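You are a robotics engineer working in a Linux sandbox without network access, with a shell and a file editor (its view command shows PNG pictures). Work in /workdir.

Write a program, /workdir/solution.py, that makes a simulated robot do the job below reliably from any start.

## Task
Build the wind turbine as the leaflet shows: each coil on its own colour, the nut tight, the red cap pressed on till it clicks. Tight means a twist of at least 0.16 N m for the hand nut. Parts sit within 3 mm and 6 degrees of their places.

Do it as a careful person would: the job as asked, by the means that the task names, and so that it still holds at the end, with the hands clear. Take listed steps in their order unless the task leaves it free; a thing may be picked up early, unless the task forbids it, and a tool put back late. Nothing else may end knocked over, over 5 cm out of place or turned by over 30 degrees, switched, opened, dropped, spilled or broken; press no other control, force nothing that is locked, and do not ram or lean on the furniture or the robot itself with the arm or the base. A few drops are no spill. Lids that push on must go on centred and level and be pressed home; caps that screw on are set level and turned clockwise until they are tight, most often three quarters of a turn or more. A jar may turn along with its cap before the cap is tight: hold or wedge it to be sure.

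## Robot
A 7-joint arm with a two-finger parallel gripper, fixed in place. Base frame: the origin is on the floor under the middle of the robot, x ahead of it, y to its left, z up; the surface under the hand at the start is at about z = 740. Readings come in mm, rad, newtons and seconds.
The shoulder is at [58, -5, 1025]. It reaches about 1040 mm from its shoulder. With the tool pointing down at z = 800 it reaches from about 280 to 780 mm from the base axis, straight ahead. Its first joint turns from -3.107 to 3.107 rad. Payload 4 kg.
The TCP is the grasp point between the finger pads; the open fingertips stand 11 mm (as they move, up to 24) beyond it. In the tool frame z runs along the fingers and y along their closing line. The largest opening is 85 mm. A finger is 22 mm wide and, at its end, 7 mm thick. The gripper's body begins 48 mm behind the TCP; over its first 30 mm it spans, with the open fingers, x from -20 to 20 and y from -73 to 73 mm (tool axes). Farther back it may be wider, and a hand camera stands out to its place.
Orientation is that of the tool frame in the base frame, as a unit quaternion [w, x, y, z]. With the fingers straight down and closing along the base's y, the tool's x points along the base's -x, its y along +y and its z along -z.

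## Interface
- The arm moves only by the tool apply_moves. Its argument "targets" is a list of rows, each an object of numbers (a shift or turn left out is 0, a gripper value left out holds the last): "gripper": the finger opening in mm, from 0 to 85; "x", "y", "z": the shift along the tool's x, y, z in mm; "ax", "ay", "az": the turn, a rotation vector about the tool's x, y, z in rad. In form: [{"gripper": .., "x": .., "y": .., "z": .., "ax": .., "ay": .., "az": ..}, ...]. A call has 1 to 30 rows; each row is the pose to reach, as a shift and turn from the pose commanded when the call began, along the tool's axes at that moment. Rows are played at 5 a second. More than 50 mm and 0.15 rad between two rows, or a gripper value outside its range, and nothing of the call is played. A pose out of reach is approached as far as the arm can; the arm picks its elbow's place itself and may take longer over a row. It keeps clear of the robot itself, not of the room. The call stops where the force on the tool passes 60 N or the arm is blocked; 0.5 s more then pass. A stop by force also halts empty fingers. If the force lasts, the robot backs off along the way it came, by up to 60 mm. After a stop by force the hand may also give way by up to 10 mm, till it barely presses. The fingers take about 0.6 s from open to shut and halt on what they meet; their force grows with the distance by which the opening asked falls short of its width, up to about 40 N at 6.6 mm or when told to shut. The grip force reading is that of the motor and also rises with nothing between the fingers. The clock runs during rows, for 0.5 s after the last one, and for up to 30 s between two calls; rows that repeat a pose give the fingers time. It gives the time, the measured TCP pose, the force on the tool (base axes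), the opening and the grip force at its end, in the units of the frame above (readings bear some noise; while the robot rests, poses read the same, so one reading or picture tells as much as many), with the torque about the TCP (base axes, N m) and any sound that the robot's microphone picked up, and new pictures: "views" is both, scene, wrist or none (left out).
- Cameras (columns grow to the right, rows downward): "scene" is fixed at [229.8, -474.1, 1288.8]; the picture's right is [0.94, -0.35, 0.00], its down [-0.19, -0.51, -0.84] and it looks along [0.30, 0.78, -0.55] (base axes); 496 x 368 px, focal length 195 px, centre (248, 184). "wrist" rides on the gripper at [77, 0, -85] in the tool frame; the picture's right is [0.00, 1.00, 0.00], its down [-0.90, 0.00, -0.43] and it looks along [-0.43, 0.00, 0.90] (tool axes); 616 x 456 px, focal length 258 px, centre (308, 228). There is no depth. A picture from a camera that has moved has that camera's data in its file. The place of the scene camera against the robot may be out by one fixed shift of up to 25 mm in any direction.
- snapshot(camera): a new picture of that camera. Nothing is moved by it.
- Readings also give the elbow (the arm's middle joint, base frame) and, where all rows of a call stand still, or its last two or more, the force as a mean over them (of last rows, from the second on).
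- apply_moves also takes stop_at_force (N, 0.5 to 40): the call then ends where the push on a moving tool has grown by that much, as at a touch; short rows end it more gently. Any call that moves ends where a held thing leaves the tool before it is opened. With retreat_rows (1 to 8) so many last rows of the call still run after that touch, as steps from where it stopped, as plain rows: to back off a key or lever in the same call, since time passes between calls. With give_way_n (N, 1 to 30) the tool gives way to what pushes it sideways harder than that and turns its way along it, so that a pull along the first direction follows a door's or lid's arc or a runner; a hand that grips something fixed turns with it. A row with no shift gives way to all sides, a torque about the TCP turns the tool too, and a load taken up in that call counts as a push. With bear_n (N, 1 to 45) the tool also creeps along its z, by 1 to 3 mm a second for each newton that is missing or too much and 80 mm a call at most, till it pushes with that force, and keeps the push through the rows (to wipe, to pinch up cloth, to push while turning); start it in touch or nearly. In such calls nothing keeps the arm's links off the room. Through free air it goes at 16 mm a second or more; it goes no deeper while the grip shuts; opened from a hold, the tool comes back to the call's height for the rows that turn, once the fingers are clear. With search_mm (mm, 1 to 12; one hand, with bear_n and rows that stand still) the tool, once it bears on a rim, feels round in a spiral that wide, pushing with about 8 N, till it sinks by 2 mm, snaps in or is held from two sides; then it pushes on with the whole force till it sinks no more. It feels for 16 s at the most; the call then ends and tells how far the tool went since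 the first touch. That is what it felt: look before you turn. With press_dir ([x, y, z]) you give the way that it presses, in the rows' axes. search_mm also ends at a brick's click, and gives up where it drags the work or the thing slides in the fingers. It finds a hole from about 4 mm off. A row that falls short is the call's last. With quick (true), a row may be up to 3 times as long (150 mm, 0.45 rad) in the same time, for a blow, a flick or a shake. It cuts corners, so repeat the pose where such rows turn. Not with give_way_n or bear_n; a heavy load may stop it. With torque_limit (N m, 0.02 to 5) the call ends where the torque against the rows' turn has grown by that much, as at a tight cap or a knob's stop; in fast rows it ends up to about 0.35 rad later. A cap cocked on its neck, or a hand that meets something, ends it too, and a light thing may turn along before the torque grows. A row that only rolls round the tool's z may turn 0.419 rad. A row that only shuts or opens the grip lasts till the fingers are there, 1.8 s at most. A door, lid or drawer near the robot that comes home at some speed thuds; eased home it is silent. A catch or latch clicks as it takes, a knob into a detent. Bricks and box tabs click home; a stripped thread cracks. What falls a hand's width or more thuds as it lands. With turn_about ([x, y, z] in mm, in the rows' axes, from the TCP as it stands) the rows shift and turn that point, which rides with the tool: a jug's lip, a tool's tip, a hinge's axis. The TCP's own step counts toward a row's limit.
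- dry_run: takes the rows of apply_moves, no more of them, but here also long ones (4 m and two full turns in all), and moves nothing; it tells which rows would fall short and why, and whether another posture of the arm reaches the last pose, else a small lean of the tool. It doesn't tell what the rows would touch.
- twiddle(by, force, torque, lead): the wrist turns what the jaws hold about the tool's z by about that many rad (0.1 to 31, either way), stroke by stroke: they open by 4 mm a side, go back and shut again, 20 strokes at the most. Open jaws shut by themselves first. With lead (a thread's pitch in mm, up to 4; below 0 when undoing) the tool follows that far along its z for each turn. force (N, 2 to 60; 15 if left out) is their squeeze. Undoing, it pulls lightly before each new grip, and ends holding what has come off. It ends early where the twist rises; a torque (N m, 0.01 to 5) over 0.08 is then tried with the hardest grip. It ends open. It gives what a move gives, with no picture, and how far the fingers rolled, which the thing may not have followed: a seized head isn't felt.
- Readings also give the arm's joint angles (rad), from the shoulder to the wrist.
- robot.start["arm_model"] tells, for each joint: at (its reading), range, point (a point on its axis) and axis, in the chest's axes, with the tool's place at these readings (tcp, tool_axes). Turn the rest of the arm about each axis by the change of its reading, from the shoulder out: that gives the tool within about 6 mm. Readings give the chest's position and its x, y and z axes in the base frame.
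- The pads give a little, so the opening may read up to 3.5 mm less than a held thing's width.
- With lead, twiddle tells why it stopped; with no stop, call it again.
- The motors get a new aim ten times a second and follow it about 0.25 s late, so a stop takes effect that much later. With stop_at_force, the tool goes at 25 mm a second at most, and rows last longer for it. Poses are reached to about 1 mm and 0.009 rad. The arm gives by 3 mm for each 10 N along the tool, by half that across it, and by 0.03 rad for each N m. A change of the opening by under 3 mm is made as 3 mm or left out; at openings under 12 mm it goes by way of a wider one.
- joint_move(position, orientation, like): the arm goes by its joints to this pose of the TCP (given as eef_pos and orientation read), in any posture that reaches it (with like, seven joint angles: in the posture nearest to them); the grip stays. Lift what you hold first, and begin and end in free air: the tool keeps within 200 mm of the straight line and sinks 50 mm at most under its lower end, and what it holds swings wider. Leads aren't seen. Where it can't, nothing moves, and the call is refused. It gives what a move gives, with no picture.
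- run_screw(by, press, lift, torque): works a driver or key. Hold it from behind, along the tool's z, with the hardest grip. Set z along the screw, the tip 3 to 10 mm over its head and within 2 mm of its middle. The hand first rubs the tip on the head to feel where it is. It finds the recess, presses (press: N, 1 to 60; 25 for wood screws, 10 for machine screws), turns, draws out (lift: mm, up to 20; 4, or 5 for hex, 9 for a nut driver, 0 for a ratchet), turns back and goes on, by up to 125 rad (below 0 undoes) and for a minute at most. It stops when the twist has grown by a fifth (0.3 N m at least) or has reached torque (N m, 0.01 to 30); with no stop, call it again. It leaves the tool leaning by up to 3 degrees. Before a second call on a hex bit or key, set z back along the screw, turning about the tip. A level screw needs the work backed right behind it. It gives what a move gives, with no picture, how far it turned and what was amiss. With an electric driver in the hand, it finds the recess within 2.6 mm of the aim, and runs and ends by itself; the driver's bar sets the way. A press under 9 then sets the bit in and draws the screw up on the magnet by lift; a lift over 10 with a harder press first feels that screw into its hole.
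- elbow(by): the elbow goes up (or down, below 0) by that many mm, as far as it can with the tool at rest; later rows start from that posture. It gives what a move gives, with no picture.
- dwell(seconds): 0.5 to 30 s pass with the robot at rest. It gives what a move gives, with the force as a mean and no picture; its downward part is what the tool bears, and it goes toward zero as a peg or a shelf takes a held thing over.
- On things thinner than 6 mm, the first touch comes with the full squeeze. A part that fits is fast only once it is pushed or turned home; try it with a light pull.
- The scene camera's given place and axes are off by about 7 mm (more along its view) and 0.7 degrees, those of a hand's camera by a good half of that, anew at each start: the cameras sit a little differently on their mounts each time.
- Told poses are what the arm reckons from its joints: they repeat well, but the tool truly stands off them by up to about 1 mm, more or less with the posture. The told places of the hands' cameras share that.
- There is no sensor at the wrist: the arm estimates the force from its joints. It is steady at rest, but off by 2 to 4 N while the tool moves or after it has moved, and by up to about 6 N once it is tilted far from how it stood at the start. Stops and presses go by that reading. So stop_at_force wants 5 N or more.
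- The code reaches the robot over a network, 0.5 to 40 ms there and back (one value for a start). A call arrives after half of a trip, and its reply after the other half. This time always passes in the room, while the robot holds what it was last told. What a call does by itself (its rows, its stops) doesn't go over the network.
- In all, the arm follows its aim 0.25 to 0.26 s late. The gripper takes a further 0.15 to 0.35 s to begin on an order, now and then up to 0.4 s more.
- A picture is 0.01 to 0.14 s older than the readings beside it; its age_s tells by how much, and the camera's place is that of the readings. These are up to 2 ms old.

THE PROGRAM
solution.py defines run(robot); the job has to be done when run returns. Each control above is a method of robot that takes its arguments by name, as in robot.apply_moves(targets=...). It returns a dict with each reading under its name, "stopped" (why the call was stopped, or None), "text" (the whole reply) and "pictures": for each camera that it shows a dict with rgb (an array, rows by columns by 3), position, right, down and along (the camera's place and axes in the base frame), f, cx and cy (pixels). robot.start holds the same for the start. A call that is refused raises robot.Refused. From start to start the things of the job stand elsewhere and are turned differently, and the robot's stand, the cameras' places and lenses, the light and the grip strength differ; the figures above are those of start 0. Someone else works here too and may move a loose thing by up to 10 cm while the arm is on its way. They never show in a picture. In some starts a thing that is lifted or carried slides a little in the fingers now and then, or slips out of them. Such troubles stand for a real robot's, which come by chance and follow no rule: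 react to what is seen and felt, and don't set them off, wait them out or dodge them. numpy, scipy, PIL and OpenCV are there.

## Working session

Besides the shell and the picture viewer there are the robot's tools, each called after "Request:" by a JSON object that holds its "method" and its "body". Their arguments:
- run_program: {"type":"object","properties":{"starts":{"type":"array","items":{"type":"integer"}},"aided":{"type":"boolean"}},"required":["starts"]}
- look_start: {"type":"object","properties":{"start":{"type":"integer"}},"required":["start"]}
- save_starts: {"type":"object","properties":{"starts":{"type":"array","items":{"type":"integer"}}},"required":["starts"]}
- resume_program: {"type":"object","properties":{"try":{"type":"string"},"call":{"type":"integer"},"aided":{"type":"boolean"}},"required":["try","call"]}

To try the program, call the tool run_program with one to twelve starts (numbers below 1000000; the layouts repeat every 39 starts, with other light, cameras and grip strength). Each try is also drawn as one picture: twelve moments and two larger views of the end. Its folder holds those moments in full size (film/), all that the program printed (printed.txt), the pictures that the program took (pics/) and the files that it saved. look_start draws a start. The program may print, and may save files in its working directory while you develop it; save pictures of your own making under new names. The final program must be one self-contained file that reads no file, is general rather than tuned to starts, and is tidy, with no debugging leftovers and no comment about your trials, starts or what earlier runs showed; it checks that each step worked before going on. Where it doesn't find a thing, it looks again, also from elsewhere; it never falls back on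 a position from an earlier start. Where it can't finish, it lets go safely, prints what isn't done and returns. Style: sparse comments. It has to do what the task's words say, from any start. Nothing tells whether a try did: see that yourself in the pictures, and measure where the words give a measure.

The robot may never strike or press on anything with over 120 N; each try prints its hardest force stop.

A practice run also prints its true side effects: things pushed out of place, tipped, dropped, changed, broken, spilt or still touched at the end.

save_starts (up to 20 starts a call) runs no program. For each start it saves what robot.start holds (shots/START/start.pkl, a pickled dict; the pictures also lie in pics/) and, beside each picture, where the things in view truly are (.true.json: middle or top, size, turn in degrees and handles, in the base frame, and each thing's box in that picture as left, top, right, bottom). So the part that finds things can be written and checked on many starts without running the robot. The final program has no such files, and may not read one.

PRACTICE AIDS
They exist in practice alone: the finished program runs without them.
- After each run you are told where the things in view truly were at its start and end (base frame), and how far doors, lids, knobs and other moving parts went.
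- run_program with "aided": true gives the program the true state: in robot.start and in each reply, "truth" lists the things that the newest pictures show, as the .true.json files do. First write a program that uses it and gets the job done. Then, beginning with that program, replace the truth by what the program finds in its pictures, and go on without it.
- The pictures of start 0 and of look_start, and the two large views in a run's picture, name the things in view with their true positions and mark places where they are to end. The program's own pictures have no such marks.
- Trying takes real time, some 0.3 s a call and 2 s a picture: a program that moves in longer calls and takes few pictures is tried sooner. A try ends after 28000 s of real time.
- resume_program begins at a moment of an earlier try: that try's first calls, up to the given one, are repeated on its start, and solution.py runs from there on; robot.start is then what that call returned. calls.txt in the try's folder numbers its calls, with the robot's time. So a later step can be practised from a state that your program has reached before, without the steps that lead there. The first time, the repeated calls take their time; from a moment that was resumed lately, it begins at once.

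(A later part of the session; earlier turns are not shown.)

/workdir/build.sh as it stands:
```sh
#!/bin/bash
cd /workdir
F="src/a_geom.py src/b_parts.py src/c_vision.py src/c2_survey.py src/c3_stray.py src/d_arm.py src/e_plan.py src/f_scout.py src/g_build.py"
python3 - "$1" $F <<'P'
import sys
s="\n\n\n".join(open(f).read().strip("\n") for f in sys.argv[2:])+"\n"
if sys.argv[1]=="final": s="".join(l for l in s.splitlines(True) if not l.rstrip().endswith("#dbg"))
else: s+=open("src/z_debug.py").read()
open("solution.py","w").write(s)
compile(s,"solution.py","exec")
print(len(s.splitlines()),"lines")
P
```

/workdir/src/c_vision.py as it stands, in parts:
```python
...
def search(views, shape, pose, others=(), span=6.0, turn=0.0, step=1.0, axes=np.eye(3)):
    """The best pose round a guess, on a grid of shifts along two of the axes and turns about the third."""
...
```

```bash
cd /workdir; python3 - <<'E'
import glob,re,numpy as np
np.set_printoptions(suppress=True,precision=2,linewidth=200)
bad=[];ok=[]
for f in sorted(glob.glob('runs/0[12]*/replies.txt')):
    for l in open(f):
        m=re.search(r'eef_pos: (\[.*?\]).*joint angles: (\[.*?\]) \| elbow: (\[.*?\])',l)
        if not m: continue
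        p,q,e=map(eval,m.groups()); z="of: [0.0, 0.0]" in l
        if z or "robot's body" in l or 'out of reach' in l: print(f[5:16],l.split()[0],np.array(p),np.array(q),np.array(e),z,re.findall(r'\(row.*?\)',l)[:1])
        elif 'joints allow' in l and q[1]<-0.15: ok.append(np.r_[e,q[:4]])
ok=np.array(ok); print(len(ok)); print(np.unique(np.round(ok[:,:2]/10)*10,axis=0).tolist())
E
```

```text
012_start3/ 160 [599.5 364.9 860.6] [ 0.73  1.03 -0.32  1.02  0.91  1.34  1.15] [ 330.1  236.  1243.9] False []
012_start3/ 179 [ 546.6 -276.8  882.9] [-0.38  0.74  0.27  1.32 -0.2   1.11 -2.35] [ 321.9 -109.1 1335. ] False []
013_start3/ 205 [529.7 154.9 897.8] [ 0.07  0.62 -0.4   1.55  0.27  1.02  1.86] [ 300.9   11.  1370.1] False []
013_start3/ 215 [466.4  14.5 883.1] [ 0.24  0.44  0.28  1.89 -0.16  0.83 -1.92] [ 236.    37.1 1405. ] False []
013_start3/ 240 [588.7 197.6 941.2] [ 0.56  0.96 -0.14  0.85  0.59  1.73  0.88] [ 354.   178.9 1266.8] False []
013_start3/ 327 [402.2 197.6 848.8] [ 0.2   0.52 -0.45  1.96  0.33  0.73  1.95] [ 265.    35.  1389.9] False []
015_start3/ 371 [ 589.9  149.5 1056.2] [ 0.52  0.62  0.53  1.02 -0.3   1.57 -2.06] [ 276.   117.9 1366.1] False []
016_start0/ 12 [ 365.2  449.8 1038.5] [ 1.    0.47 -0.32  1.4   0.61  1.23 -1.47] [ 166.  155. 1401.] False []
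016_start0/ 25 [544.7 102.2 862.9] [-0.01  0.66 -0.34  1.59  0.26  0.93  1.4 ] [ 317.    -8.  1358.1] False []
016_start0/ 30 [669.7  52.3 892.5] [-0.04  0.86 -0.27  1.05  0.21  1.25  2.66] [ 378.1  -16.  1299.8] False []
016_start0/ 34 [544.2 177.4 892.8] [ 0.6   0.65  0.42  1.5  -0.29  1.05 -1.43] [ 274.   140.1 1358.9] False []
016_start0/ 106 [416.5 327.1 847.5] [ 0.71  0.63 -0.05  1.66  0.04  0.85  2.02] [ 252.   157.1 1364. ] False []
016_start0/ 130 [668.8 101.  832.8] [ 0.33  0.93  0.38  1.11 -0.33  1.15 -1.88] [ 382.9  105.  1273. ] False []
016_start0/ 155 [679.2 373.3 861.2] [ 0.66  1.1  -0.34  0.85  0.96  1.25  1.44] [ 358.1  226.  1217.9] False []
016_start0/ 195 [581.  155.5 896.4] [ 0.17  0.7  -0.21  1.36  0.15  1.1   1.99] [ 325.9   40.1 1348. ] False []
016_start0/ 204 [ 590.6 -289.   881.9] [-0.43  0.83  0.15  1.12 -0.12  1.2  -0.17] [ 342.  -135.  1306.8] False []
016_start10 12 [ 363.8  449.9 1041.2] [ 1.    0.46 -0.31  1.4   0.59  1.22 -1.46] [ 163.9  151.9 1403. ] False []
016_start10 25 [641.2 123.2 893.2] [ 0.09  0.82 -0.24  1.14  0.18  1.2   1.54] [ 365.    23.1 1313.8] False []
016_start10 30 [591.4 248.8 863.1] [ 0.31  0.83 -0.25  1.22  0.21  1.11  2.35] [ 357.    90.1 1309. ] False []
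016_start10 34 [440.9 172.9 892.6] [ 0.84  0.48  0.59  1.85 -0.33  0.91 -1.37] [ 195.2  143.  1397.1] False []
016_start10 75 [353.4 370.8 846.3] [ 0.64  0.65 -0.4   1.69  0.32  0.86  1.61] [ 267.1  147.9 1360. ] False []
016_start10 113 [567.5 100.6 832.8] [ 0.41  0.73  0.35  1.56 -0.29  0.9  -1.87] [ 320.   105.  1337.8] False []
016_start10 145 [523.3 195.6 852.6] [ 0.72  0.81 -0.02  1.48  0.63  1.19  0.84] [ 294.1  197.9 1313.9] False []
016_start10 177 [563.3  95.2 898.2] [ 0.36  0.62  0.29  1.51 -0.2   1.04 -1.81] [ 292.1   82.1 1367.1] False []
016_start10 194 [479.4 155.6 897.3] [ 0.04  0.54 -0.46  1.72  0.28  0.95  1.77] [ 273.1    2.9 1388. ] False []
016_start11 12 [ 365.1  450.3 1038. ] [ 0.99  0.47 -0.33  1.4   0.6   1.23 -1.47] [ 167.9  155.2 1400.9] False []
016_start11 25 [638.   76.5 862.4] [-0.04  0.84 -0.35  1.23  0.29  1.12  1.46] [ 371.1  -20.2 1306.8] False []
016_start11 30 [612.7 176.5 892.3] [ 0.14  0.8  -0.34  1.21  0.26  1.18  2.35] [ 357.    35.9 1319.9] False []
016_start11 34 [437.8 126.2 862.2] [ 0.59  0.47  0.37  1.95 -0.24  0.76 -1.44] [ 222.1  100.9 1399.8] False []
016_start11 75 [448.9 280.7 847.6] [ 0.6   0.62 -0.03  1.68  0.03  0.84  2.14] [ 265.1  134.  1366.9] False []
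016_start11 83 [568.  148.6 833.8] [ 0.5   0.75  0.36  1.51 -0.3   0.93  0.13] [ 315.9  131.9 1331. ] False []
016_start11 99 [512.2  47.3 835.3] [ 0.12  0.67  0.34  1.74 -0.63  0.97 -0.82] [ 321.1   26.  1354. ] False []
016_start11 171 [ 507.7 -340.3  882.5] [-0.47  0.75  0.33  1.32 -0.25  1.11 -1.62] [ 312.9 -136.  1332. ] False []
016_start11 195 [479.4 104.9 897.6] [-0.09  0.51 -0.47  1.77  0.28  0.93  1.89] [ 260.9  -23.  1393.7] False []
016_start5/ 12 [ 365.8  449.5 1038.9] [ 0.94  0.48 -0.41  1.4   0.64  1.24 -1.49] [ 177.2  151.  1399.8] False []
016_start5/ 25 [587.6  91.9 892.5] [-0.    0.69 -0.3   1.4   0.22  1.08  1.5 ] [ 328.1   -6.  1349.1] False []
016_start5/ 30 [687.5  67.  892.7] [ 0.04  0.9  -0.16  0.95  0.14  1.3   2.71] [ 390.1    8.1 1285.9] False []
016_start5/ 34 [563.2 192.1 892.6] [ 0.59  0.69  0.4   1.41 -0.28  1.09 -1.45] [ 287.2  146.  1346.9] False []
016_start5/ 46 [512.2 202.7 847.5] [ 0.26  0.67 -0.27  1.61  0.22  0.89  2.19] [ 314.   60. 1355.] False []
016_start5/ 77 [532.9 392.5 847.3] [ 0.8   0.9   0.24  1.11 -0.2   1.15 -0.57] [ 294.   233.1 1285.1] False []
016_start7/ 12 [ 366.9  450.9 1038.5] [ 0.94  0.48 -0.41  1.39  0.64  1.25 -1.49] [ 178.1  153.2 1399.2] False []
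016_start7/ 25 [690.5  73.7 863.1] [ 0.    0.95 -0.29  0.96  0.25  1.25  1.5 ] [ 401.9   -5.2 1270. ] False []
016_start7/ 30 [666.  174.  863.1] [ 0.16  0.94 -0.28  0.99  0.24  1.24  2.39] [ 396.   49. 1274.] False []
016_start7/ 34 [490.6 124.4 863.4] [ 0.43  0.55  0.23  1.78 -0.16  0.84 -1.52] [ 260.8   87.1 1384. ] False []
016_start9/ 12 [ 366.2  449.8 1038.6] [ 1.07  0.46 -0.2   1.4   0.55  1.2  -1.42] [ 153.   159.  1402.9] False []
016_start9/ 29 [615.1 -96.7 863. ] [-0.35  0.79 -0.33  1.32  0.27  1.07  2.6 ] [ 338.1 -108.1 1321.2] False []
016_start9/ 33 [540.   28.1 862.6] [ 0.17  0.6   0.18  1.67 -0.13  0.89 -1.5 ] [ 296.    35.9 1370.9] False []
016_start9/ 44 [ 454.7 -304.2  846.8] [-0.8   0.67 -0.23  1.6   0.18  0.89  1.73] [ 237.9 -190.9 1354. ] False []
016_start9/ 168 [ 469.3 -408.6  881.2] [-0.56  0.8   0.45  1.25 -0.34  1.17 -0.89] [ 314.  -166.1 1317. ] False []
017_start12 12 [ 364.4  449.6 1038.6] [ 0.95  0.47 -0.4   1.4   0.64  1.24 -1.49] [ 175.  152. 1400.] False []
017_start12 25 [690.4  70.7 863.4] [-0.    0.95 -0.27  0.97  0.23  1.25  1.51] [ 401.    -5.8 1271. ] False []
017_start12 396 [658.3 -92.3 817.5] [ 0.12  0.85  0.22  1.38  0.18  0.81 -1.32] [ 376.9   31.1 1300. ] False []
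017_start14 12 [ 366.3  450.7 1040.1] [ 0.94  0.48 -0.41  1.38  0.64  1.25 -1.49] [ 177.9  152.1 1399.1] False []
017_start14 25 [741.6  74.5 862.7] [ 0.12  1.09  0.05  0.62 -0.04  1.43  1.65] [ 432.    39.9 1217. ] False []
017_start14 33 [541.3 124.1 862.5] [ 0.42  0.64  0.26  1.6  -0.19  0.93 -1.49] [ 292.    96.9 1362. ] False []
017_start14 53 [ 400.8  310.4 1028.7] [ 0.35  0.32 -0.76  1.7   0.59  1.1  -1.31] [ 181.9   35.9 1426.1] False []
017_start14 56 [ 400.3  520.1 1029.1] [ 1.02  0.68 -0.27  1.02  0.51  1.36 -1.31] [ 201.9  221.1 1352.9] False []
017_start14 97 [581.7 106.1 834.1] [ 0.33  0.75 -0.08  1.52  0.47  0.93  1.24] [ 332.9   89.2 1331.9] False []
017_start14 204 [ 630.  -302.4  881.6] [-0.43  0.95  0.15  0.89 -0.13  1.32 -0.73] [ 368. -148. 1270.] False []
017_start14 246 [581.1 107.9 896.8] [ 0.12  0.67 -0.15  1.41  0.11  1.07  2.12] [ 317.9   24.1 1356. ] False []
017_start14 256 [ 659.1 -109.5  857.4] [-0.37  0.82  0.18  1.45 -0.93  0.99 -1.17] [ 346.1 -116.9 1310.1] False []
017_start14 370 [ 441.1 -338.5  847.6] [-0.5   0.69  0.37  1.58 -0.29  0.93 -1.65] [ 293.9 -135.  1347. ] False []
017_start14 385 [ 389.8  110.3 1034.5] [-1.42 -0.92 -0.81  2.21 -1.03  1.26  0.86] [   4.2  332.  1277. ] False []
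017_start14 388 [ 389.9  330.4 1034.9] [-1.44 -1.4  -0.75  1.8  -1.3   1.75  0.27] [  -1.   411.  1094.1] False []
017_start14 391 [ 390.3  500.  1035.3] [-1.45 -1.39 -0.88  1.26 -1.4   1.75 -0.29] [   1.   410.  1096.1] False []
017_start14 397 [ 500.5  330.4 1035. ] [-1.93 -0.38 -2.59  1.62  0.24  0.77 -0.87] [  99.9  157.  1414.1] False []
017_start14 402 [ 510.4 -277.7 1033.8] [-3.06 -0.74 -1.57  1.71 -1.3   1.49  1.64] [ 345.9   34.  1332.1] False ['(row 6: joint 1 at its end (1 is at the shoulder)']
017_start14 403 [ 510.3 -277.5 1034.2] [-3.06 -0.73 -1.57  1.71 -1.3   1.49  1.64] [ 344.9   34.1 1332.9] False []
017_start14 404 [ 506.1 -277.5 1035.3] [-3.05 -0.73 -1.56  1.72 -1.29  1.49  1.64] [ 343.    36.  1334.1] False ['(row 1: joint 1 at its end (1 is at the shoulder)']
017_start14 405 [ 506.2 -277.6 1035.1] [-3.05 -0.73 -1.56  1.71 -1.29  1.49  1.64] [ 343.    36.  1334.1] False []
017_start14 406 [ 505.6 -278.5 1034.8] [-3.06 -0.73 -1.56  1.71 -1.29  1.49  1.64] [ 343.1   35.  1334. ] False ['(row 1: joint 1 at its end (1 is at the shoulder)']
017_start14 407 [ 505.6 -278.5 1034.9] [-3.06 -0.73 -1.56  1.71 -1.29  1.49  1.64] [ 343.1   35.  1334. ] False []
017_start14 408 [ 501.9 -279.  1036. ] [-3.06 -0.74 -1.54  1.72 -1.29  1.51  1.66] [ 345.    34.9 1331.9] False ['(row 1: joint 1 at its end (1 is at the shoulder)']
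017_start14 409 [ 502.1 -278.8 1036.1] [-3.06 -0.72 -1.57  1.72 -1.28  1.48  1.65] [ 340.    35.1 1336.9] False []
017_start14 410 [ 499.2 -279.5 1035.7] [-3.06 -0.7  -1.58  1.72 -1.27  1.47  1.65] [ 335.9   33.7 1341.1] False ['(row 1: joint 1 at its end (1 is at the shoulder)']
017_start14 411 [ 499.3 -279.4 1035.8] [-3.06 -0.7  -1.58  1.72 -1.27  1.47  1.65] [ 335.9   33.7 1341.1] False []
017_start14 412 [ 498.9 -279.9 1037.1] [-3.06 -0.72 -1.56  1.72 -1.28  1.49  1.66] [ 340.1   34.  1337.1] False ['(row 1: joint 1 at its end (1 is at the shoulder)']
017_start14 413 [ 498.9 -280.  1036.9] [-3.06 -0.72 -1.56  1.72 -1.28  1.49  1.66] [ 340.1   34.  1337.1] False []
017_start14 414 [ 497.3 -280.4 1037. ] [-3.06 -0.72 -1.56  1.72 -1.27  1.49  1.67] [ 340.1   34.  1337.1] False ['(row 1: joint 1 at its end (1 is at the shoulder)']
017_start14 415 [ 497.4 -280.3 1037.1] [-3.06 -0.72 -1.56  1.72 -1.27  1.49  1.67] [ 340.1   34.  1337.1] False []
017_start5/ 12 [ 364.7  449.1 1040. ] [ 0.9   0.49 -0.48  1.4   0.68  1.26 -1.51] [ 186.1  148.  1398. ] False []
017_start5/ 25 [587.9  91.8 892.8] [ 0.03  0.69 -0.26  1.4   0.19  1.07  1.53] [ 326.     1.  1350.8] False []
017_start5/ 30 [687.5  66.6 893.1] [ 0.07  0.9  -0.08  0.95  0.07  1.3   2.75] [ 388.9   17.9 1287. ] False []
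017_start5/ 34 [562.6 191.3 893. ] [ 0.56  0.68  0.35  1.41 -0.24  1.09 -1.48] [ 289.9  137.9 1349. ] False []
017_start5/ 46 [511.9 202.9 847.4] [ 0.21  0.68 -0.33  1.61  0.27  0.89  2.15] [ 319.   50. 1353.] False []
017_start5/ 113 [ 618.8 -380.7 1031.1] [-0.77  0.73 -0.18  0.91 -0.1   1.24  0.68] [ 256.  -198.9 1338.7] False []
017_start5/ 160 [ 389.5  109.3 1035.4] [-0.41 -0.28 -0.73  2.21 -0.    0.61 -0.35] [ -53.   42. 1428.] False []
017_start5/ 165 [ 389.8  499.5 1035.3] [ 1.02  0.6  -0.41  1.27  0.81  1.28 -1.58] [ 188.   196.9 1374.1] False []
017_start5/ 236 [ 365.7  449.3 1040.6] [ 0.88  0.5  -0.51  1.38  0.69  1.28 -1.52] [ 190.   147.9 1395.8] False []
017_start5/ 245 [ 585.5 -300.3 1040.5] [-0.72  0.48 -0.11  1.35 -0.25  0.98  0.74] [ 200.9 -131.  1398.9] False []
017_start5/ 265 [ 400.   519.6 1030. ] [ 1.02  0.68 -0.27  1.02  0.51  1.36 -1.31] [ 202.   220.9 1354. ] False []
017_start5/ 326 [606.3 171.4 896.6] [ 0.15  0.77 -0.29  1.23  0.22  1.17  2.05] [ 349.    40.  1327.9] False []
017_start5/ 336 [530.9 -43.6 882.2] [ 0.04  0.56  0.2   1.67 -0.13  0.93 -2.11] [ 285.1    3.  1381.1] False []
017_start5/ 371 [463.5  20.7 881.8] [-0.14  0.45 -0.26  1.89  0.15  0.82  1.5 ] [ 238.   -30.1 1405. ] False []
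017_start5/ 423 [ 390.6  499.4 1035. ] [ 1.15  0.57 -0.17  1.27  0.67  1.21 -1.5 ] [ 157.1  204.  1380. ] False []
017_start5/ 452 [ 639.7 -109.1  882.3] [-0.06  0.8   0.25  1.19 -0.19  1.17 -0.44] [ 363.1  -25.  1316. ] False []
017_start5/ 540 [ 365.9  449.6 1040.4] [ 0.88  0.49 -0.51  1.39  0.69  1.27 -1.53] [ 189.  148. 1397.] False []
017_start5/ 549 [ 584.8 -300.4 1041. ] [-0.75  0.48 -0.15  1.35 -0.22  0.97  0.72] [ 196.9 -135.1 1399.1] False []
017_start5/ 558 [651.9   9.6 848.3] [ 0.13  0.85  0.23  1.22 -0.19  1.1  -2.33] [ 373.8   36.1 1302. ] False []
017_start5/ 578 [ 400.9  308.8 1029. ] [ 0.79  0.24 -0.17  1.71  0.38  1.02 -1.11] [ 132.9   66.1 1434. ] False []
017_start5/ 614 [ 390.   110.3 1034.9] [-1.43 -0.92 -0.81  2.21 -1.03  1.27  0.85] [   4.9  332.8 1276.1] False []
017_start5/ 617 [ 390.7  330.1 1034.7] [-1.44 -1.4  -0.75  1.8  -1.3   1.76  0.27] [   1.   411.1 1094.1] False []
017_start5/ 620 [ 391.2  499.9 1034.4] [-1.46 -1.4  -0.86  1.26 -1.41  1.77 -0.29] [   4.9  412.1 1093. ] False []
017_start5/ 626 [ 500.   329.8 1034.9] [-1.92 -0.39 -2.57  1.62  0.22  0.78 -0.86] [  98.9  159.  1413. ] False []
017_start5/ 631 [ 508.5 -279.8 1036.5] [-3.06 -0.78 -1.51  1.7  -1.33  1.55  1.65] [ 357.9   34.9 1321.1] False ['(row 6: joint 1 at its end (1 is at the shoulder)']
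017_start5/ 632 [ 508.4 -279.5 1036.7] [-3.06 -0.74 -1.55  1.71 -1.31  1.51  1.64] [ 348.1   33.9 1330.1] False []
017_start5/ 633 [ 498.4 -280.4 1037.2] [-3.06 -0.73 -1.54  1.72 -1.29  1.51  1.66] [ 344.8   35.  1332.8] False ['(row 1: joint 1 at its end (1 is at the shoulder)']
017_start5/ 634 [ 498.4 -280.4 1037.1] [-3.06 -0.72 -1.56  1.72 -1.28  1.49  1.66] [ 339.9   34.1 1336.9] False []
017_start5/ 635 [ 498.4 -280.2 1037.6] [-3.06 -0.72 -1.55  1.72 -1.28  1.49  1.65] [ 340.1   34.9 1337.9] False ['(row 1: joint 1 at its end (1 is at the shoulder)']
017_start5/ 636 [ 498.5 -280.2 1037.8] [-3.06 -0.72 -1.55  1.72 -1.28  1.49  1.65] [ 340.1   34.9 1337.9] False []
017_start5/ 637 [ 497.1 -281.3 1038.8] [-3.06 -0.72 -1.55  1.72 -1.27  1.49  1.66] [ 338.9   34.  1338.1] False ['(row 1: joint 1 at its end (1 is at the shoulder)']
017_start5/ 638 [ 497.2 -281.4 1038.8] [-3.06 -0.7  -1.57  1.72 -1.26  1.48  1.66] [ 335.9   34.  1340.9] False []
017_start5/ 639 [ 494.6 -281.2 1038.9] [-3.06 -0.7  -1.57  1.72 -1.26  1.48  1.66] [ 334.    33.9 1342. ] False ['(row 1: joint 1 at its end (1 is at the shoulder)']
017_start5/ 640 [ 494.6 -281.2 1038.8] [-3.06 -0.7  -1.57  1.72 -1.26  1.48  1.66] [ 334.9   34.  1341.9] False []
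017_start6/ 12 [ 366.4  449.6 1041.5] [ 1.06  0.45 -0.21  1.39  0.54  1.21 -1.42] [ 154.  158. 1404.] False []
017_start6/ 25 [617.7 -23.5 864.1] [-0.19  0.77 -0.26  1.34  0.21  1.06  1.5 ] [ 345.9  -60.  1327. ] False []
017_start6/ 110 [660.1 -18.6 836.1] [-0.13  0.87  0.12  1.26 -0.47  1.06 -1.35] [ 378.   -47.1 1296. ] False []
017_start6/ 386 [ 398.   519.3 1030.8] [ 1.05  0.67 -0.22  1.03  0.47  1.35 -1.29] [ 195.1  221.9 1356. ] False []
017_start6/ 420 [ 388.6  108.8 1035.9] [-1.45 -0.93 -0.79  2.21 -1.03  1.29  0.87] [  11.   336.9 1272. ] False []
017_start6/ 423 [ 388.6  329.5 1036.7] [-1.46 -1.41 -0.73  1.8  -1.31  1.79  0.28] [   6.   412.  1090.2] False []
017_start6/ 426 [ 388.2  499.5 1037.2] [-1.45 -1.4  -0.85  1.26 -1.41  1.78 -0.28] [   4.   411.  1094.1] False []
017_start6/ 432 [ 499.4  329.4 1036.4] [-2.25 -0.34 -3.03  1.63  0.49  0.82 -1.07] [ 134.1  121.  1422.1] False []
017_start6/ 437 [ 510.5 -277.8 1035.3] [-3.06 -0.81 -1.48  1.71 -1.36  1.58  1.66] [ 365.9   35.9 1312. ] False ['(row 6: joint 1 at its end (1 is at the shoulder)']
017_start6/ 438 [ 511.  -276.8 1036. ] [-3.06 -0.71 -1.59  1.71 -1.28  1.47  1.63] [ 338.    34.9 1339.3] False []
017_start6/ 439 [ 500.7 -278.9 1036.8] [-3.06 -0.7  -1.58  1.72 -1.27  1.47  1.65] [ 335.    34.9 1342.1] False ['(row 1: joint 1 at its end (1 is at the shoulder)']
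017_start6/ 440 [ 500.9 -278.9 1036.6] [-3.06 -0.7  -1.58  1.72 -1.27  1.47  1.65] [ 334.9   35.1 1341.1] False []
017_start6/ 441 [ 500.3 -279.3 1036.6] [-3.06 -0.73 -1.55  1.72 -1.29  1.5   1.66] [ 343.1   35.1 1334. ] False ['(row 1: joint 1 at its end (1 is at the shoulder)']
< truncated lines 128-546 >
... -0.27  1.87  0.18  0.78  1.46] [ 251.9  -64.  1394. ] False []
023_start18 32 [650.1   8.9 893. ] [ 0.01  0.79 -0.01  1.17  0.01  1.19  2.57] [ 359.1   -3.1 1320.8] False []
023_start18 36 [675.4   8.8 862.9] [ 0.07  0.88  0.13  1.09 -0.11  1.18 -1.55] [ 383.9   16.9 1291.9] False []
023_start18 81 [422.2 297.4 846.3] [ 0.43  0.65 -0.4   1.71  0.31  0.85  1.83] [ 291.    99.  1361.9] False []
023_start18 106 [557.3 -72.4 833.6] [-0.35  0.97  0.12  1.2  -0.52  1.47 -0.59] [ 384.1 -122.9 1262.9] False []
023_start18 183 [ 441.2 -440.8  880.1] [-0.78  0.79  0.16  1.23 -0.12  1.14 -0.98] [ 268.  -214.1 1321.1] False []
023_start18 225 [520.9 -12.8 896.2] [-0.26  0.54 -0.34  1.68  0.21  0.95  2.27] [ 267.   -60.1 1385.9] False []
023_start18 264 [552.1 -66.3 961.3] [ 0.14  0.53  0.45  1.47 -0.24  1.2  -2.24] [ 273.    24.  1387.1] False []
023_start18 329 [539.2 522.5 855.3] [ 0.81  1.03 -0.31  0.85  0.52  1.16  2.03] [ 314.1  256.  1240.9] False []
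023_start18 405 [ 553.1 -356.2  815.4] [-0.3   0.92  0.34  1.28  0.05  0.93 -1.45] [ 378.  -103.  1279.9] False []
023_start19 31 [713.1 176.  862.3] [0.26 1.06 0.   0.69 0.   1.39 2.53] [ 417.1   89.9 1228.9] False []
023_start19 35 [538.4 126.1 862.8] [ 0.51  0.65  0.41  1.62 -0.3   0.94 -1.4 ] [ 285.1  120.1 1359. ] False []
023_start19 68 [459.5 234.  852.1] [ 0.52  0.53 -0.21  1.92  0.55  0.63  1.76] [ 247.1   99.1 1388.9] False []
023_start19 75 [434.3 233.5 852.3] [ 0.74  0.58  0.36  1.78 -0.35  0.88 -0.89] [ 235.  153. 1376.] False []
023_start19 89 [628.7 309.1 868.4] [ 0.44  0.83  0.08  1.2  -0.32  0.96 -2.1 ] [ 344.2  128.  1308.1] False []
023_start19 140 [429.1 237.7 853.2] [ 0.82  0.59  0.46  1.8  -0.43  0.9  -0.82] [ 224.1  168.8 1374. ] False []
023_start19 207 [612.8  47.9 835.6] [-0.02  0.83  0.11  1.34 -0.43  1.1  -1.07] [ 371.2  -12.1 1308.1] False []
023_start19 274 [529.3 212.1 818.6] [ 0.15  0.77 -0.13  1.57 -0.29  0.86  1.86] [ 348.9   39.9 1328. ] False []
023_start19 345 [580.5 104.1 896.2] [ 0.06  0.67 -0.23  1.42  0.16  1.07  2.07] [ 319.9   11.1 1355.2] False []
023_start19 463 [470.5 434.4 850.9] [ 0.75  0.78 -0.29  1.42  0.55  0.88  1.88] [ 280.   197.1 1325.1] False []
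023_start19 472 [471.1 434.6 851.4] [ 0.96  0.78  0.44  1.45 -0.67  0.92 -1.79] [ 235.9  239.  1323.1] False []
023_start43 31 [685.4 -48.3 863.8] [-0.2   0.93 -0.29  1.01  0.24  1.23  2.65] [ 389.   -72.1 1276.9] False []
023_start43 35 [585.3  76.6 863.6] [ 0.38  0.72  0.41  1.48 -0.31  1.02 -1.38] [ 320.    97.  1341.2] False []
023_start43 182 [ 471.2 -224.9  881.4] [-0.2   0.57  0.46  1.7  -0.3   0.94 -1.81] [ 285.1  -50.9 1377. ] False []
023_start43 199 [ 456.1 -344.7  881.8] [-0.92  0.69 -0.35  1.46  0.26  1.04  2.33] [ 216.9 -216.  1350. ] False []
023_start43 238 [ 357.2   79.7 1038.4] [-1.48 -0.86 -0.74  2.18 -0.89  1.38  0.92] [  24.9  321.  1294.9] False []
023_start43 285 [ 750.9 -216.3  856.6] [-0.26  1.06  0.38  0.79 -0.58  1.21 -2.05] [ 414.  -101.1 1229. ] False []
023_start43 371 [ 633.9 -183.8  850.8] [ 0.05  0.87  0.12  1.35  0.63  1.   -1.92] [ 382.9   11.9 1294. ] False []
023_start43 380 [ 637.1 -201.4  881.9] [-0.41  0.86 -0.15  1.07  0.12  1.22  2.33] [ 350.  -130.  1299.9] False []
023_start5/ 27 [583.   93.  893.6] [ 0.04  0.68 -0.23  1.42  0.16  1.07  1.54] [ 321.9    5.  1354. ] False []
023_start5/ 69 [544.6 268.7 852.1] [ 0.42  0.7  -0.31  1.59  0.58  0.81  1.81] [ 307.9  106.1 1348.1] False []
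023_start5/ 78 [544.1 268.6 852.9] [ 0.65  0.69  0.41  1.62 -0.65  0.83 -1.75] [ 278.9  158.2 1347.9] False []
023_start5/ 88 [543.9 269.2 847.2] [ 0.35  0.79 -0.29  1.38  0.25  1.01  1.93] [ 341.    95.1 1322.9] False []
023_start5/ 145 [641.8 117.3 835.9] [ 0.14  0.87  0.2   1.25 -0.52  1.11 -1.23] [ 381.9   39.  1294. ] False []
023_start5/ 249 [605.  172.  897.2] [ 0.15  0.77 -0.29  1.24  0.23  1.16  2.05] [ 348.   39. 1329.] False []
023_start5/ 259 [530.9 -43.3 882.5] [-0.01  0.56  0.14  1.67 -0.09  0.93 -2.14] [ 283.2   -6.  1382. ] False []
023_start5/ 431 [507.  300.8 873.4] [ 0.5   0.65 -0.34  1.62  0.58  0.84  1.77] [ 283.9  115.  1361.9] False []
023_start5/ 505 [632.1 -96.6 854.8] [0.31 0.79 0.29 1.56 0.58 0.78 1.36] [ 346.8   87.1 1320. ] False []
023_start7/ 31 [664.2 174.6 863.2] [ 0.15  0.94 -0.3   1.    0.26  1.24  2.38] [ 396.2   47.  1274. ] False []
023_start7/ 35 [489.2 124.1 863.2] [ 0.31  0.54  0.05  1.78 -0.03  0.82 -1.64] [ 266.1   60.8 1386.1] False []
023_start7/ 70 [533.  104.3 834.9] [ 0.28  0.68 -0.2   1.69  0.57  0.89  1.09] [ 316.1   69.1 1352.1] False []
023_start7/ 290 [ 648.7 -209.5  850.9] [-0.1   0.85  0.2   1.25  0.18  0.95 -1.33] [ 376.1  -37.  1300.8] False []
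023_start7/ 299 [ 645.8 -228.   882. ] [-0.5   0.92 -0.31  0.97  0.26  1.28  1.23] [ 351.1 -165.  1279.9] False []
023_start7/ 351 [450.   23.4 847.3] [-0.02  0.48 -0.1   1.98  0.07  0.69  2.66] [ 252.9   -9.9 1399.3] False []
023_start7/ 369 [ 492.6 -277.2  847.5] [-0.32  0.7   0.42  1.56 -0.34  0.94 -1.77] [ 319.1  -92.  1342.9] False []
023_start9/ 31 [612.2 -95.4 862.6] [-0.33  0.78 -0.29  1.33  0.23  1.06  2.63] [ 337.9 -100.  1325. ] False []
023_start9/ 35 [537.3  29.8 863. ] [ 0.35  0.62  0.44  1.68 -0.31  0.92 -1.34] [ 294.    78.  1365.8] False []
023_start9/ 54 [584.3  -0.3 833.5] [-0.07  0.73 -0.11  1.52  0.1   0.89  2.2 ] [ 338.9  -24.  1339. ] False []
023_start9/ 104 [615.2 -51.6 834.9] [-0.16  0.96  0.1   1.06 -0.27  1.39 -0.56] [ 400.   -60.  1264.9] False []
023_start9/ 205 [581.6   6.1 904.8] [-0.23  0.67 -0.41  1.43  0.28  1.1   2.18] [ 310.9  -64.  1356. ] False []
023_start9/ 215 [ 470.  -409.   882.4] [-0.65  0.78  0.26  1.25 -0.21  1.14 -0.99] [ 291.9 -184.  1323. ] False []
023_start9/ 259 [614.5  50.2 972. ] [ 0.05  0.65 -0.07  1.18  0.05  1.32  1.46] [ 314.1    7.  1360. ] False []
023_start9/ 358 [ 606.  -257.2  817. ] [-0.81  0.9  -0.13  1.45 -0.69  0.84  1.92] [ 282.  -243.1 1287.1] False []
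023_start9/ 416 [ 612.  -236.1  816.6] [-0.12  0.86  0.25  1.37  0.15  0.85 -1.39] [ 378.   -43.  1296.9] False []
024_start20 31 [652.  132.4 862.9] [ 0.09  0.89 -0.28  1.11  0.23  1.18  2.37] [ 383.9   23.  1292.9] False []
024_start20 35 [477.   81.6 863. ] [ 0.37  0.5   0.26  1.86 -0.17  0.8  -1.49] [ 252.9   68.9 1392.1] False []
024_start20 103 [447.1 328.4 852.4] [ 0.58  0.63 -0.37  1.76  0.66  0.74  1.7 ] [ 267.9  129.  1367.1] False []
024_start20 112 [447.7 327.9 852.6] [ 0.86  0.61  0.43  1.78 -0.69  0.76 -1.67] [ 222.9  181.1 1368. ] False []
024_start20 211 [378.4 343.8 853.1] [ 0.92  0.62  0.23  1.69 -0.27  0.91 -0.98] [ 212.   191.1 1367. ] False []
024_start20 245 [401.  347.2 853.1] [ 0.73  0.57 -0.27  1.84  0.59  0.67  1.74] [ 231.9  147.1 1378.9] False []
024_start20 252 [376.7 346.8 852.9] [ 0.98  0.62  0.31  1.69 -0.33  0.92 -0.94] [ 203.  202. 1365.] False []
024_start20 324 [602.2   1.4 897.4] [ 0.21  0.69  0.36  1.38 -0.26  1.11 -1.56] [ 325.2   49.8 1346.8] False []
024_start20 359 [517.   59.4 896.8] [-0.16  0.56 -0.43  1.67  0.27  0.97  2.05] [ 276.9  -40.1 1382.9] False []
024_start20 467 [533.4 497.8 855.8] [ 0.86  0.95 -0.1   1.    0.33  1.05  2.08] [ 288.1  256.1 1269.1] False []
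024_start20 474 [533.  472.9 856.2] [ 0.87  1.09  0.44  0.7  -0.46  1.46 -1.02] [ 305.   282.9 1217.1] False []
024_start20 531 [563.6 438.1 856.8] [ 0.7   0.89  0.18  1.12 -0.41  1.   -2.04] [ 314.   208.1 1288.2] False []
024_start20 543 [555.2 439.3 857.8] [ 0.92  0.87 -0.11  1.33  0.88  0.9   1.4 ] [ 261.1  252.  1295.2] False []
024_start20 593 [ 413.  -393.9  847.8] [-0.68  0.72  0.27  1.5  -0.22  0.95 -2.3 ] [ 273.  -180.1 1340.1] False []
024_start20 618 [ 576.6   54.9 1028.9] [ 0.41  0.55  0.55  1.23 -0.28  1.44 -2.01] [ 265.9   82.1 1381.9] False []
024_start20 627 [ 448.5 -255.   847.9] [-0.48  0.6   0.16  1.73 -0.12  0.82 -1.93] [ 267.9 -114.1 1371.9] False []
024_start21 27 [535.   99.7 862.3] [-0.01  0.64 -0.34  1.64  0.25  0.91  1.4 ] [ 310.   -8. 1364.] False []
024_start21 32 [659.9  49.9 891.8] [-0.05  0.85 -0.3   1.09  0.24  1.24  2.64] [ 373.   -21.9 1305.2] False []
024_start21 95 [500.4 182.6 848.3] [ 0.66  0.64  0.42  1.7  -0.32  0.87 -2.03] [ 263.1  149.9 1360.9] False []
024_start21 221 [577.1 158.7 897.7] [ 0.21  0.68 -0.15  1.38  0.11  1.09  2.02] [ 319.9   50.1 1352. ] False []
024_start21 398 [ 635.8 -188.8  818.6] [-0.01  0.86  0.28  1.38  0.11  0.81 -1.28] [ 379.   -10.  1298.9] False []
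024_start22 31 [637.  -49.4 862.2] [-0.1   0.8  -0.03  1.26  0.02  1.08  2.77] [ 359.1  -36.  1319. ] False []
024_start22 35 [537.3  76.3 862.7] [ 0.44  0.63  0.44  1.66 -0.33  0.93 -1.36] [ 288.9  101.  1363. ] False []
024_start22 187 [664.5  -4.  903.6] [ 0.16  0.83  0.37  1.09 -0.29  1.27 -1.58] [ 367.9   43.2 1308.1] False []
024_start22 221 [580.8  54.9 897.6] [-0.1   0.67 -0.35  1.45  0.25  1.07  2.12] [ 316.8  -32.1 1356.9] False []
024_start22 307 [566.6 268.2 856.9] [ 0.41  0.73 -0.31  1.51  0.58  0.85  1.79] [ 317.8  107.1 1339.1] False []
024_start22 316 [541.3 242.3 856.4] [ 0.55  0.64  0.31  1.68 -0.59  0.76 -1.81] [ 279.   126.8 1361.1] False []
024_start22 417 [ 373.9 -109.5 1040.1] [-0.7  -0.19 -0.13  2.14 -0.34  0.84  0.75] [  -4.    47.1 1438. ] True []
024_start22 418 [ 374.3 -110.2 1040.2] [-0.7  -0.18 -0.13  2.14 -0.34  0.84  0.76] [  -3.    46.1 1438. ] True []
024_start22 419 [ 374.2 -108.8 1040.1] [-0.7  -0.19 -0.13  2.14 -0.34  0.84  0.75] [  -3.9   47.1 1438. ] True ["(row 1: the arm would meet the robot's body; short by 31.0 mm and 0.0 rad)"]
024_start22 441 [556.2 256.9 851.6] [ 0.54  0.68 -0.08  1.59  0.38  0.73  2.01] [ 289.   129.9 1353.1] False []
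024_start22 448 [531.6 281.6 851. ] [ 0.62  0.77  0.24  1.37 -0.28  1.06 -1.01] [ 302.9  167.  1324.9] False []
024_start22 492 [ 419.8 -272.   846.4] [-0.59  0.57  0.08  1.79 -0.07  0.78 -2.08] [ 246.1 -131.9 1378. ] False []
024_start22 520 [ 639.5   49.5 1027.2] [ 0.26  0.69  0.4   0.95 -0.26  1.53 -2.34] [ 323.   63. 1347.] False []
024_start23 31 [657.   99.6 862.3] [-0.01  0.89 -0.37  1.12  0.32  1.18  2.3 ] [ 386.    -7.9 1290.1] False []
024_start23 35 [681.6  74.3 862.5] [ 0.22  0.91  0.24  1.03 -0.2   1.22 -1.53] [ 387.   67. 1281.] False []
024_start23 70 [523.2  27.4 834.9] [-0.01  0.65 -0.4   1.82  0.76  0.85  1.08] [ 314.1   -6.9 1359.9] False []
024_start23 221 [521.3  28.9 897.7] [-0.17  0.55 -0.34  1.67  0.21  0.96  2.19] [ 272.   -42.  1386.1] False []
024_start23 348 [ 437.6 -116.6  847.7] [-0.04  0.49  0.37  1.98 -0.27  0.72 -2.05] [ 260.2  -13.  1394.9] False []
024_start24 10 [ 364.7  199.9 1041. ] [-0.65 -0.2  -1.26  2.01  0.09  0.83 -0.69] [ -15.9   45.  1436. ] False []
024_start24 49 [646.6  26.6 863.4] [-0.09  0.84 -0.26  1.21  0.21  1.13  1.5 ] [ 370.   -32.2 1308. ] False []
024_start24 152 [537.7 255.7 863. ] [ 0.48  0.63  0.17  1.64 -0.46  0.76 -1.9 ] [ 284.1  111.1 1363.9] False []
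024_start24 169 [582.8 192.3 813. ] [ 0.84  1.13  0.12  1.19  0.76  1.38 -2.37] [ 319.1  279.1 1204.1] False []
024_start24 178 [588.  179.6 847.5] [ 0.17  0.79 -0.29  1.36  0.24  1.02 -0.85] [ 355.9   44.9 1321.2] False []
024_start24 211 [569.9 381.  847. ] [ 0.62  0.95 -0.06  0.99  0.05  1.2  -0.32] [ 343.  194. 1269.] False []
024_start24 283 [ 567.3 -201.4  882.7] [-0.15  0.72  0.42  1.39 -0.3   1.1  -0.9 ] [ 337.   -46.7 1338.1] False []
024_start24 308 [632.6  75.7 904.6] [-0.05  0.78 -0.37  1.2   0.27  1.2   2.05] [ 353.9  -21.8 1324.9] False []
024_start24 318 [536.2 -62.6 882.2] [ 0.03  0.58  0.25  1.64 -0.17  0.94 -1.58] [ 290.9    1.9 1376.8] False []
024_start24 405 [611.5 603.4 858.3] [ 0.88  1.17 -0.36  0.7   0.93  1.    1.96] [ 311.   294.8 1190.8] False []
024_start24 464 [ 623.4 -220.8  817.5] [0.04 0.92 0.21 1.4  0.59 0.87 1.26] [ 393.9    6.9 1280.2] False []
024_start24 474 [ 624.2 -227.8  848.1] [-0.31  0.88  0.15  1.14 -0.13  1.13 -2.33] [ 367.  -106.  1292.1] False []
024_start24 511 [ 483.9 -223.3  848.5] [-0.28  0.63  0.31  1.69 -0.24  0.86 -1.92] [ 298.1  -74.9 1364.1] False []
024_start25 27 [638.6  76.3 863.3] [-0.02  0.83 -0.29  1.23  0.24  1.12  1.49] [ 368.8  -11.2 1309.9] False []
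024_start25 32 [613.3 176.6 892.4] [ 0.17  0.79 -0.27  1.21  0.21  1.17  2.38] [ 353.9   44.9 1323.1] False []
024_start25 36 [438.2 126.5 863. ] [ 0.53  0.46  0.28  1.95 -0.18  0.76 -1.5 ] [ 225.9   89.  1401. ] False []
024_start25 179 [ 389.9 -359.1  881.8] [-0.65  0.59  0.29  1.62 -0.19  0.96 -1.95] [ 245.2 -147.2 1373.1] False []
024_start25 204 [573.9 148.9 898.3] [ 0.21  0.67 -0.12  1.4   0.08  1.08 -0.03] [ 314.7   49.  1356.1] False []
024_start25 221 [480.8 106.8 897.3] [-0.09  0.52 -0.49  1.76  0.29  0.94  1.9 ] [ 264.   -25.1 1392. ] False []
024_start26 27 [685.9 129.5 891.9] [ 0.08  0.95 -0.33  0.89  0.28  1.34  1.52] [ 400.    21.9 1271.9] False []
024_start26 32 [636.3 254.3 862.2] [ 0.29  0.94 -0.3   0.99  0.26  1.24  2.35] [ 387.1   93.1 1272.9] False []
024_start26 221 [531.5 155.8 897.1] [ 0.31  0.58 -0.01  1.56  0.    1.    2.08] [ 282.2   66.1 1376. ] False []
024_start26 241 [ 357.2   79.1 1039.8] [-1.48 -0.85 -0.74  2.18 -0.88  1.38  0.9 ] [  23.   318.  1297.9] False []
024_start26 259 [634.5 -36.1 856.7] [-0.07  0.72 -0.2   1.5   0.48  0.83  1.87] [ 336.1  -24.9 1341.1] False []
024_start26 266 [584.9 -60.9 856.2] [-0.01  0.73  0.27  1.45 -0.3   1.04 -0.95] [ 341.2   -8.  1337.9] False []
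024_start26 320 [564.6 199.9 963.1] [ 0.23  0.64 -0.26  1.25  0.16  1.27  1.08] [ 302.9   52.  1364. ] False []
024_start26 435 [ 443.2 -219.3  849. ] [-0.21  0.58  0.46  1.83 -0.34  0.81 -1.78] [ 286.1  -54.9 1375.9] False []
024_start27 51 [ 545.7 -113.6  862.8] [-0.46  0.67 -0.37  1.58  0.28  0.95  1.41] [ 291.1 -120.8 1355. ] False []
024_start27 56 [ 620.4 -189.   862.7] [-0.37  0.83 -0.08  1.2   0.07  1.11  2.74] [ 346.9 -116.  1309.9] False []
024_start27 60 [745.  -63.9 863.4] [ 0.03  1.12  0.48  0.61 -0.44  1.48 -1.48] [ 440.    4. 1205.] False []
024_start27 409 [ 642.3  -86.7 1025.8] [-0.26  0.73 -0.27  0.88  0.18  1.55  2.37] [ 327.9  -77.  1340. ] False []
424
[[-70.0, 20.0], [-70.0, 30.0], [-70.0, 40.0], [-70.0, 50.0], [-70.0, 60.0], [-60.0, 10.0], [-60.0, 20.0], [-60.0, 30.0], [-60.0, 60.0], [-60.0, 70.0], [-50.0, 20.0], [-50.0, 30.0], [-50.0, 40.0], [-50.0, 50.0], [-40.0, 10.0], [-40.0, 30.0], [-40.0, 40.0], [-40.0, 50.0], [-40.0, 60.0], [-30.0, 10.0], [-30.0, 20.0], [-30.0, 60.0], [-30.0, 70.0], [-30.0, 80.0], [-20.0, -140.0], [-20.0, 20.0], [-20.0, 30.0], [-20.0, 40.0], [-10.0, 30.0], [-10.0, 40.0], [-0.0, 30.0], [-0.0, 40.0], [-0.0, 50.0], [0.0, 330.0], [-0.0, 400.0], [0.0, 410.0], [10.0, 40.0], [10.0, 50.0], [10.0, 330.0], [10.0, 340.0], [10.0, 410.0], [20.0, 50.0], [20.0, 60.0], [20.0, 80.0], [20.0, 320.0], [30.0, 60.0], [30.0, 70.0], [30.0, 170.0], [40.0, 70.0], [40.0, 80.0], [40.0, 110.0], [50.0, 80.0], [50.0, 220.0], [60.0, 120.0], [60.0, 130.0], [60.0, 210.0], [60.0, 220.0], [70.0, 130.0], [100.0, 410.0], [200.0, -230.0], [220.0, 260.0], [230.0, -230.0]]
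```

View /workdir/runs/024_start22/film.png

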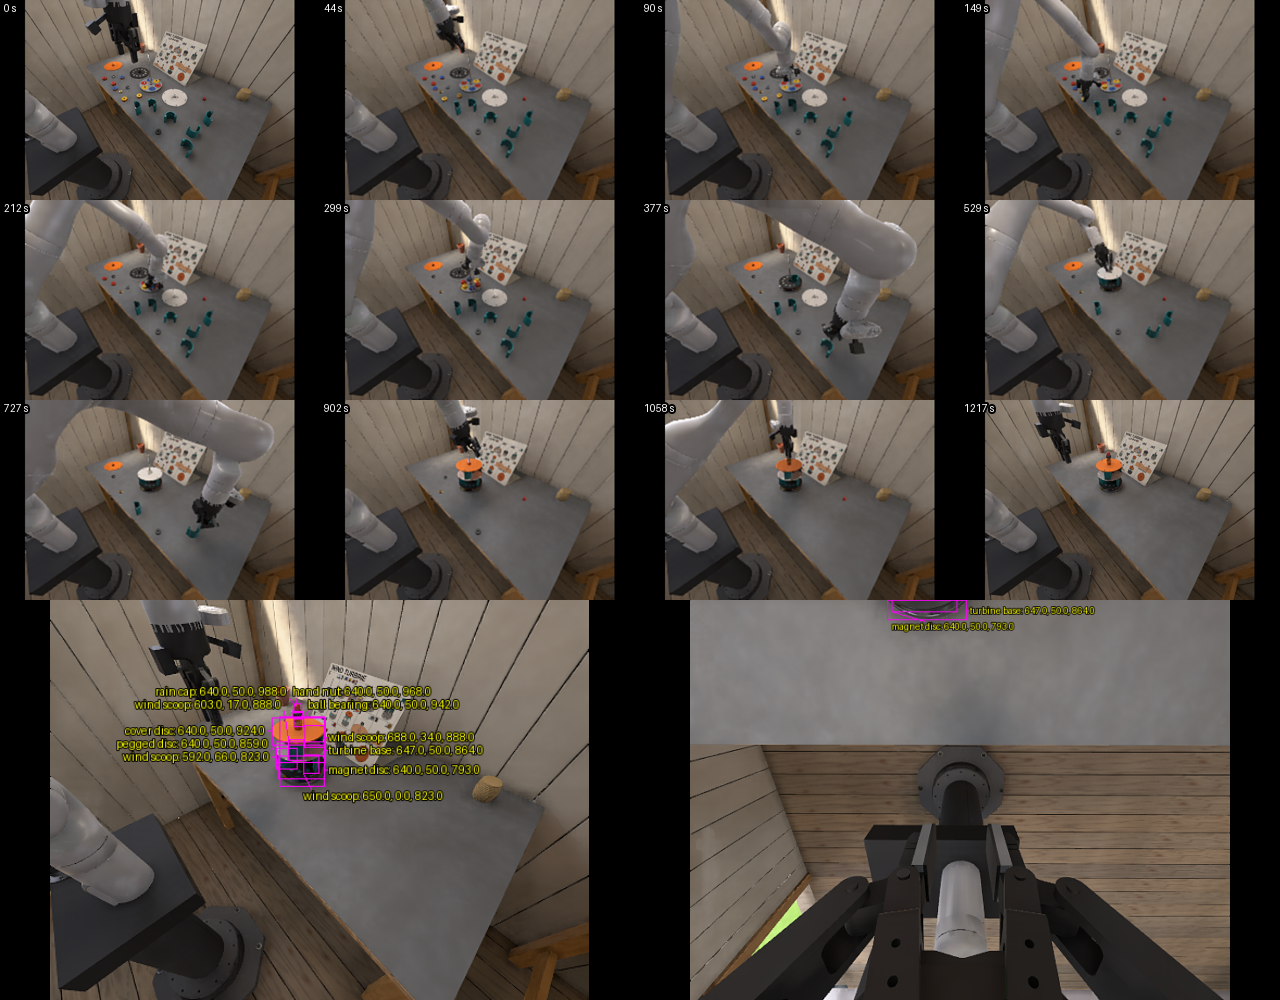

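```bash
cd /workdir; grep -E "^(49[7-9]|500) " runs/024_start24/calls.txt | cut -c1-200; head -3 runs/024_start24/calls.txt | cut -c1-200; cat > solution.py <<'E'
import numpy as np
def run(robot):
    for t in (0.12, 0.16, 0.2, 0.24, 0.3, 0.4, 0.6):
        r = robot.twiddle(by=-0.6, torque=t, force=20, lead=-1.25)
        print(t, r["text"].split("chest axes")[1][55:].replace("\n", " | ")[:200], r["wrist_torque"], r["eef_pos"], r["grip_width"])
        if not r["stopped"]:
            break
E
```

```text
497 1029.7 s apply_moves
498 1037.0 s apply_moves
499 1063.0 s twiddle
500 1064.5 s apply_moves
1 1.3 s apply_moves
2 2.6 s apply_moves
3 12.7 s joint_move
```

Request:
{"method": "resume_program", "body": {"try": "024_start24", "call": 499}}

```text
start 24: the program ran to its end; ended at 1105 s after 4 calls; force stops 0; side effects: none; picture: runs/025_start24/film.png
truly, at the start (base frame, mm): turbine base middle [697.0, 100.0, 864.0], turned -90.0 degrees; red coil middle [569.0, 382.0, 748.0], turned -9.0 degrees; yellow coil middle [600.0, 227.0, 748.0], turned 22.0 degrees; blue coil middle [503.0, 183.0, 748.0], turned 70.0 degrees; red coil middle [474.0, 308.0, 748.0], turned -107.0 degrees; yellow coil middle [501.0, 121.0, 748.0], turned 167.0 degrees; blue coil middle [538.0, 252.0, 748.0], turned -101.0 degrees; ball bearing middle [516.0, 441.0, 746.0], turned -62.0 degrees; magnet disc middle [744.0, 310.0, 753.0], turned -84.0 degrees; wind scoop middle [446.0, 20.0, 775.0], turned 148.0 degrees; wind scoop middle [460.0, -102.0, 775.0], turned -95.0 degrees; wind scoop middle [546.0, -331.0, 775.0], turned 113.0 degrees; wind scoop middle [523.0, -55.0, 775.0], turned -95.0 degrees; wind scoop middle [554.0, -200.0, 775.0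], turned -74.0 degrees; wind scoop middle [666.0, -306.0, 775.0], turned -32.0 degrees; pegged disc middle [719.0, -122.0, 751.0], turned -28.0 degrees
truly, at the end (base frame, mm): turbine base middle [698.0, 69.0, 864.0], turned -92.0 degrees; ball bearing middle [691.0, 69.0, 942.0], turned -123.0 degrees; magnet disc middle [692.0, 69.0, 793.0], turned 27.0 degrees; wind scoop middle [739.0, 51.0, 888.0], turned -33.0 degrees; wind scoop middle [653.0, 36.0, 888.0], turned -153.0 degrees; wind scoop middle [644.0, 86.0, 823.0], turned 148.0 degrees; wind scoop middle [683.0, 119.0, 888.0], turned 87.0 degrees; pegged disc middle [692.0, 69.0, 859.0], turned 27.0 degrees; cover disc middle [691.0, 68.0, 924.0], turned 27.0 degrees; brass collar middle [691.0, 69.0, 954.0], turned 36.0 degrees; hand nut middle [691.0, 69.0, 969.0], turned -169.0 degrees; leaflet middle [969.0, 123.0, 873.0], turned -87.0 degrees
0.12 ingers rolled: 0.0 | strokes: 2 | stopped: the twist at the wrist rose to the torque asked for [-0.05, -0.3, 0.1] [690.9, 68.3, 985.7] 45.4
0.16 ingers rolled: 0.0 | strokes: 2 | stopped: the twist at the wrist rose to the torque asked for [-0.17, 0.03, 0.37] [691.0, 68.4, 985.8] 45.4
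0.2 ingers rolled: -0.035 | strokes: 2 | stopped: the twist at the wrist rose to the torque asked for [0.07, -0.16, 0.14] [691.0, 68.3, 986.0] 45.4
0.24 ingers rolled: -0.593 | strokes: 1 [-0.11, -0.5, -0.03] [691.1, 68.2, 986.3] 45.4
```

```bash
cd /workdir; cat > solution.py <<'E'
def run(robot):
    for t in (0.25, 0.3, 0.35, 0.42, 0.5, 0.65, 0.8):
        r = robot.twiddle(by=0.5, torque=t, force=20, lead=1.25)
        print(t, r["text"].split("chest axes")[1][55:].replace("\n", " | ")[:200], r["grip_width"])
        if not r["stopped"]:
            break
E
```

```text
(no output)
```

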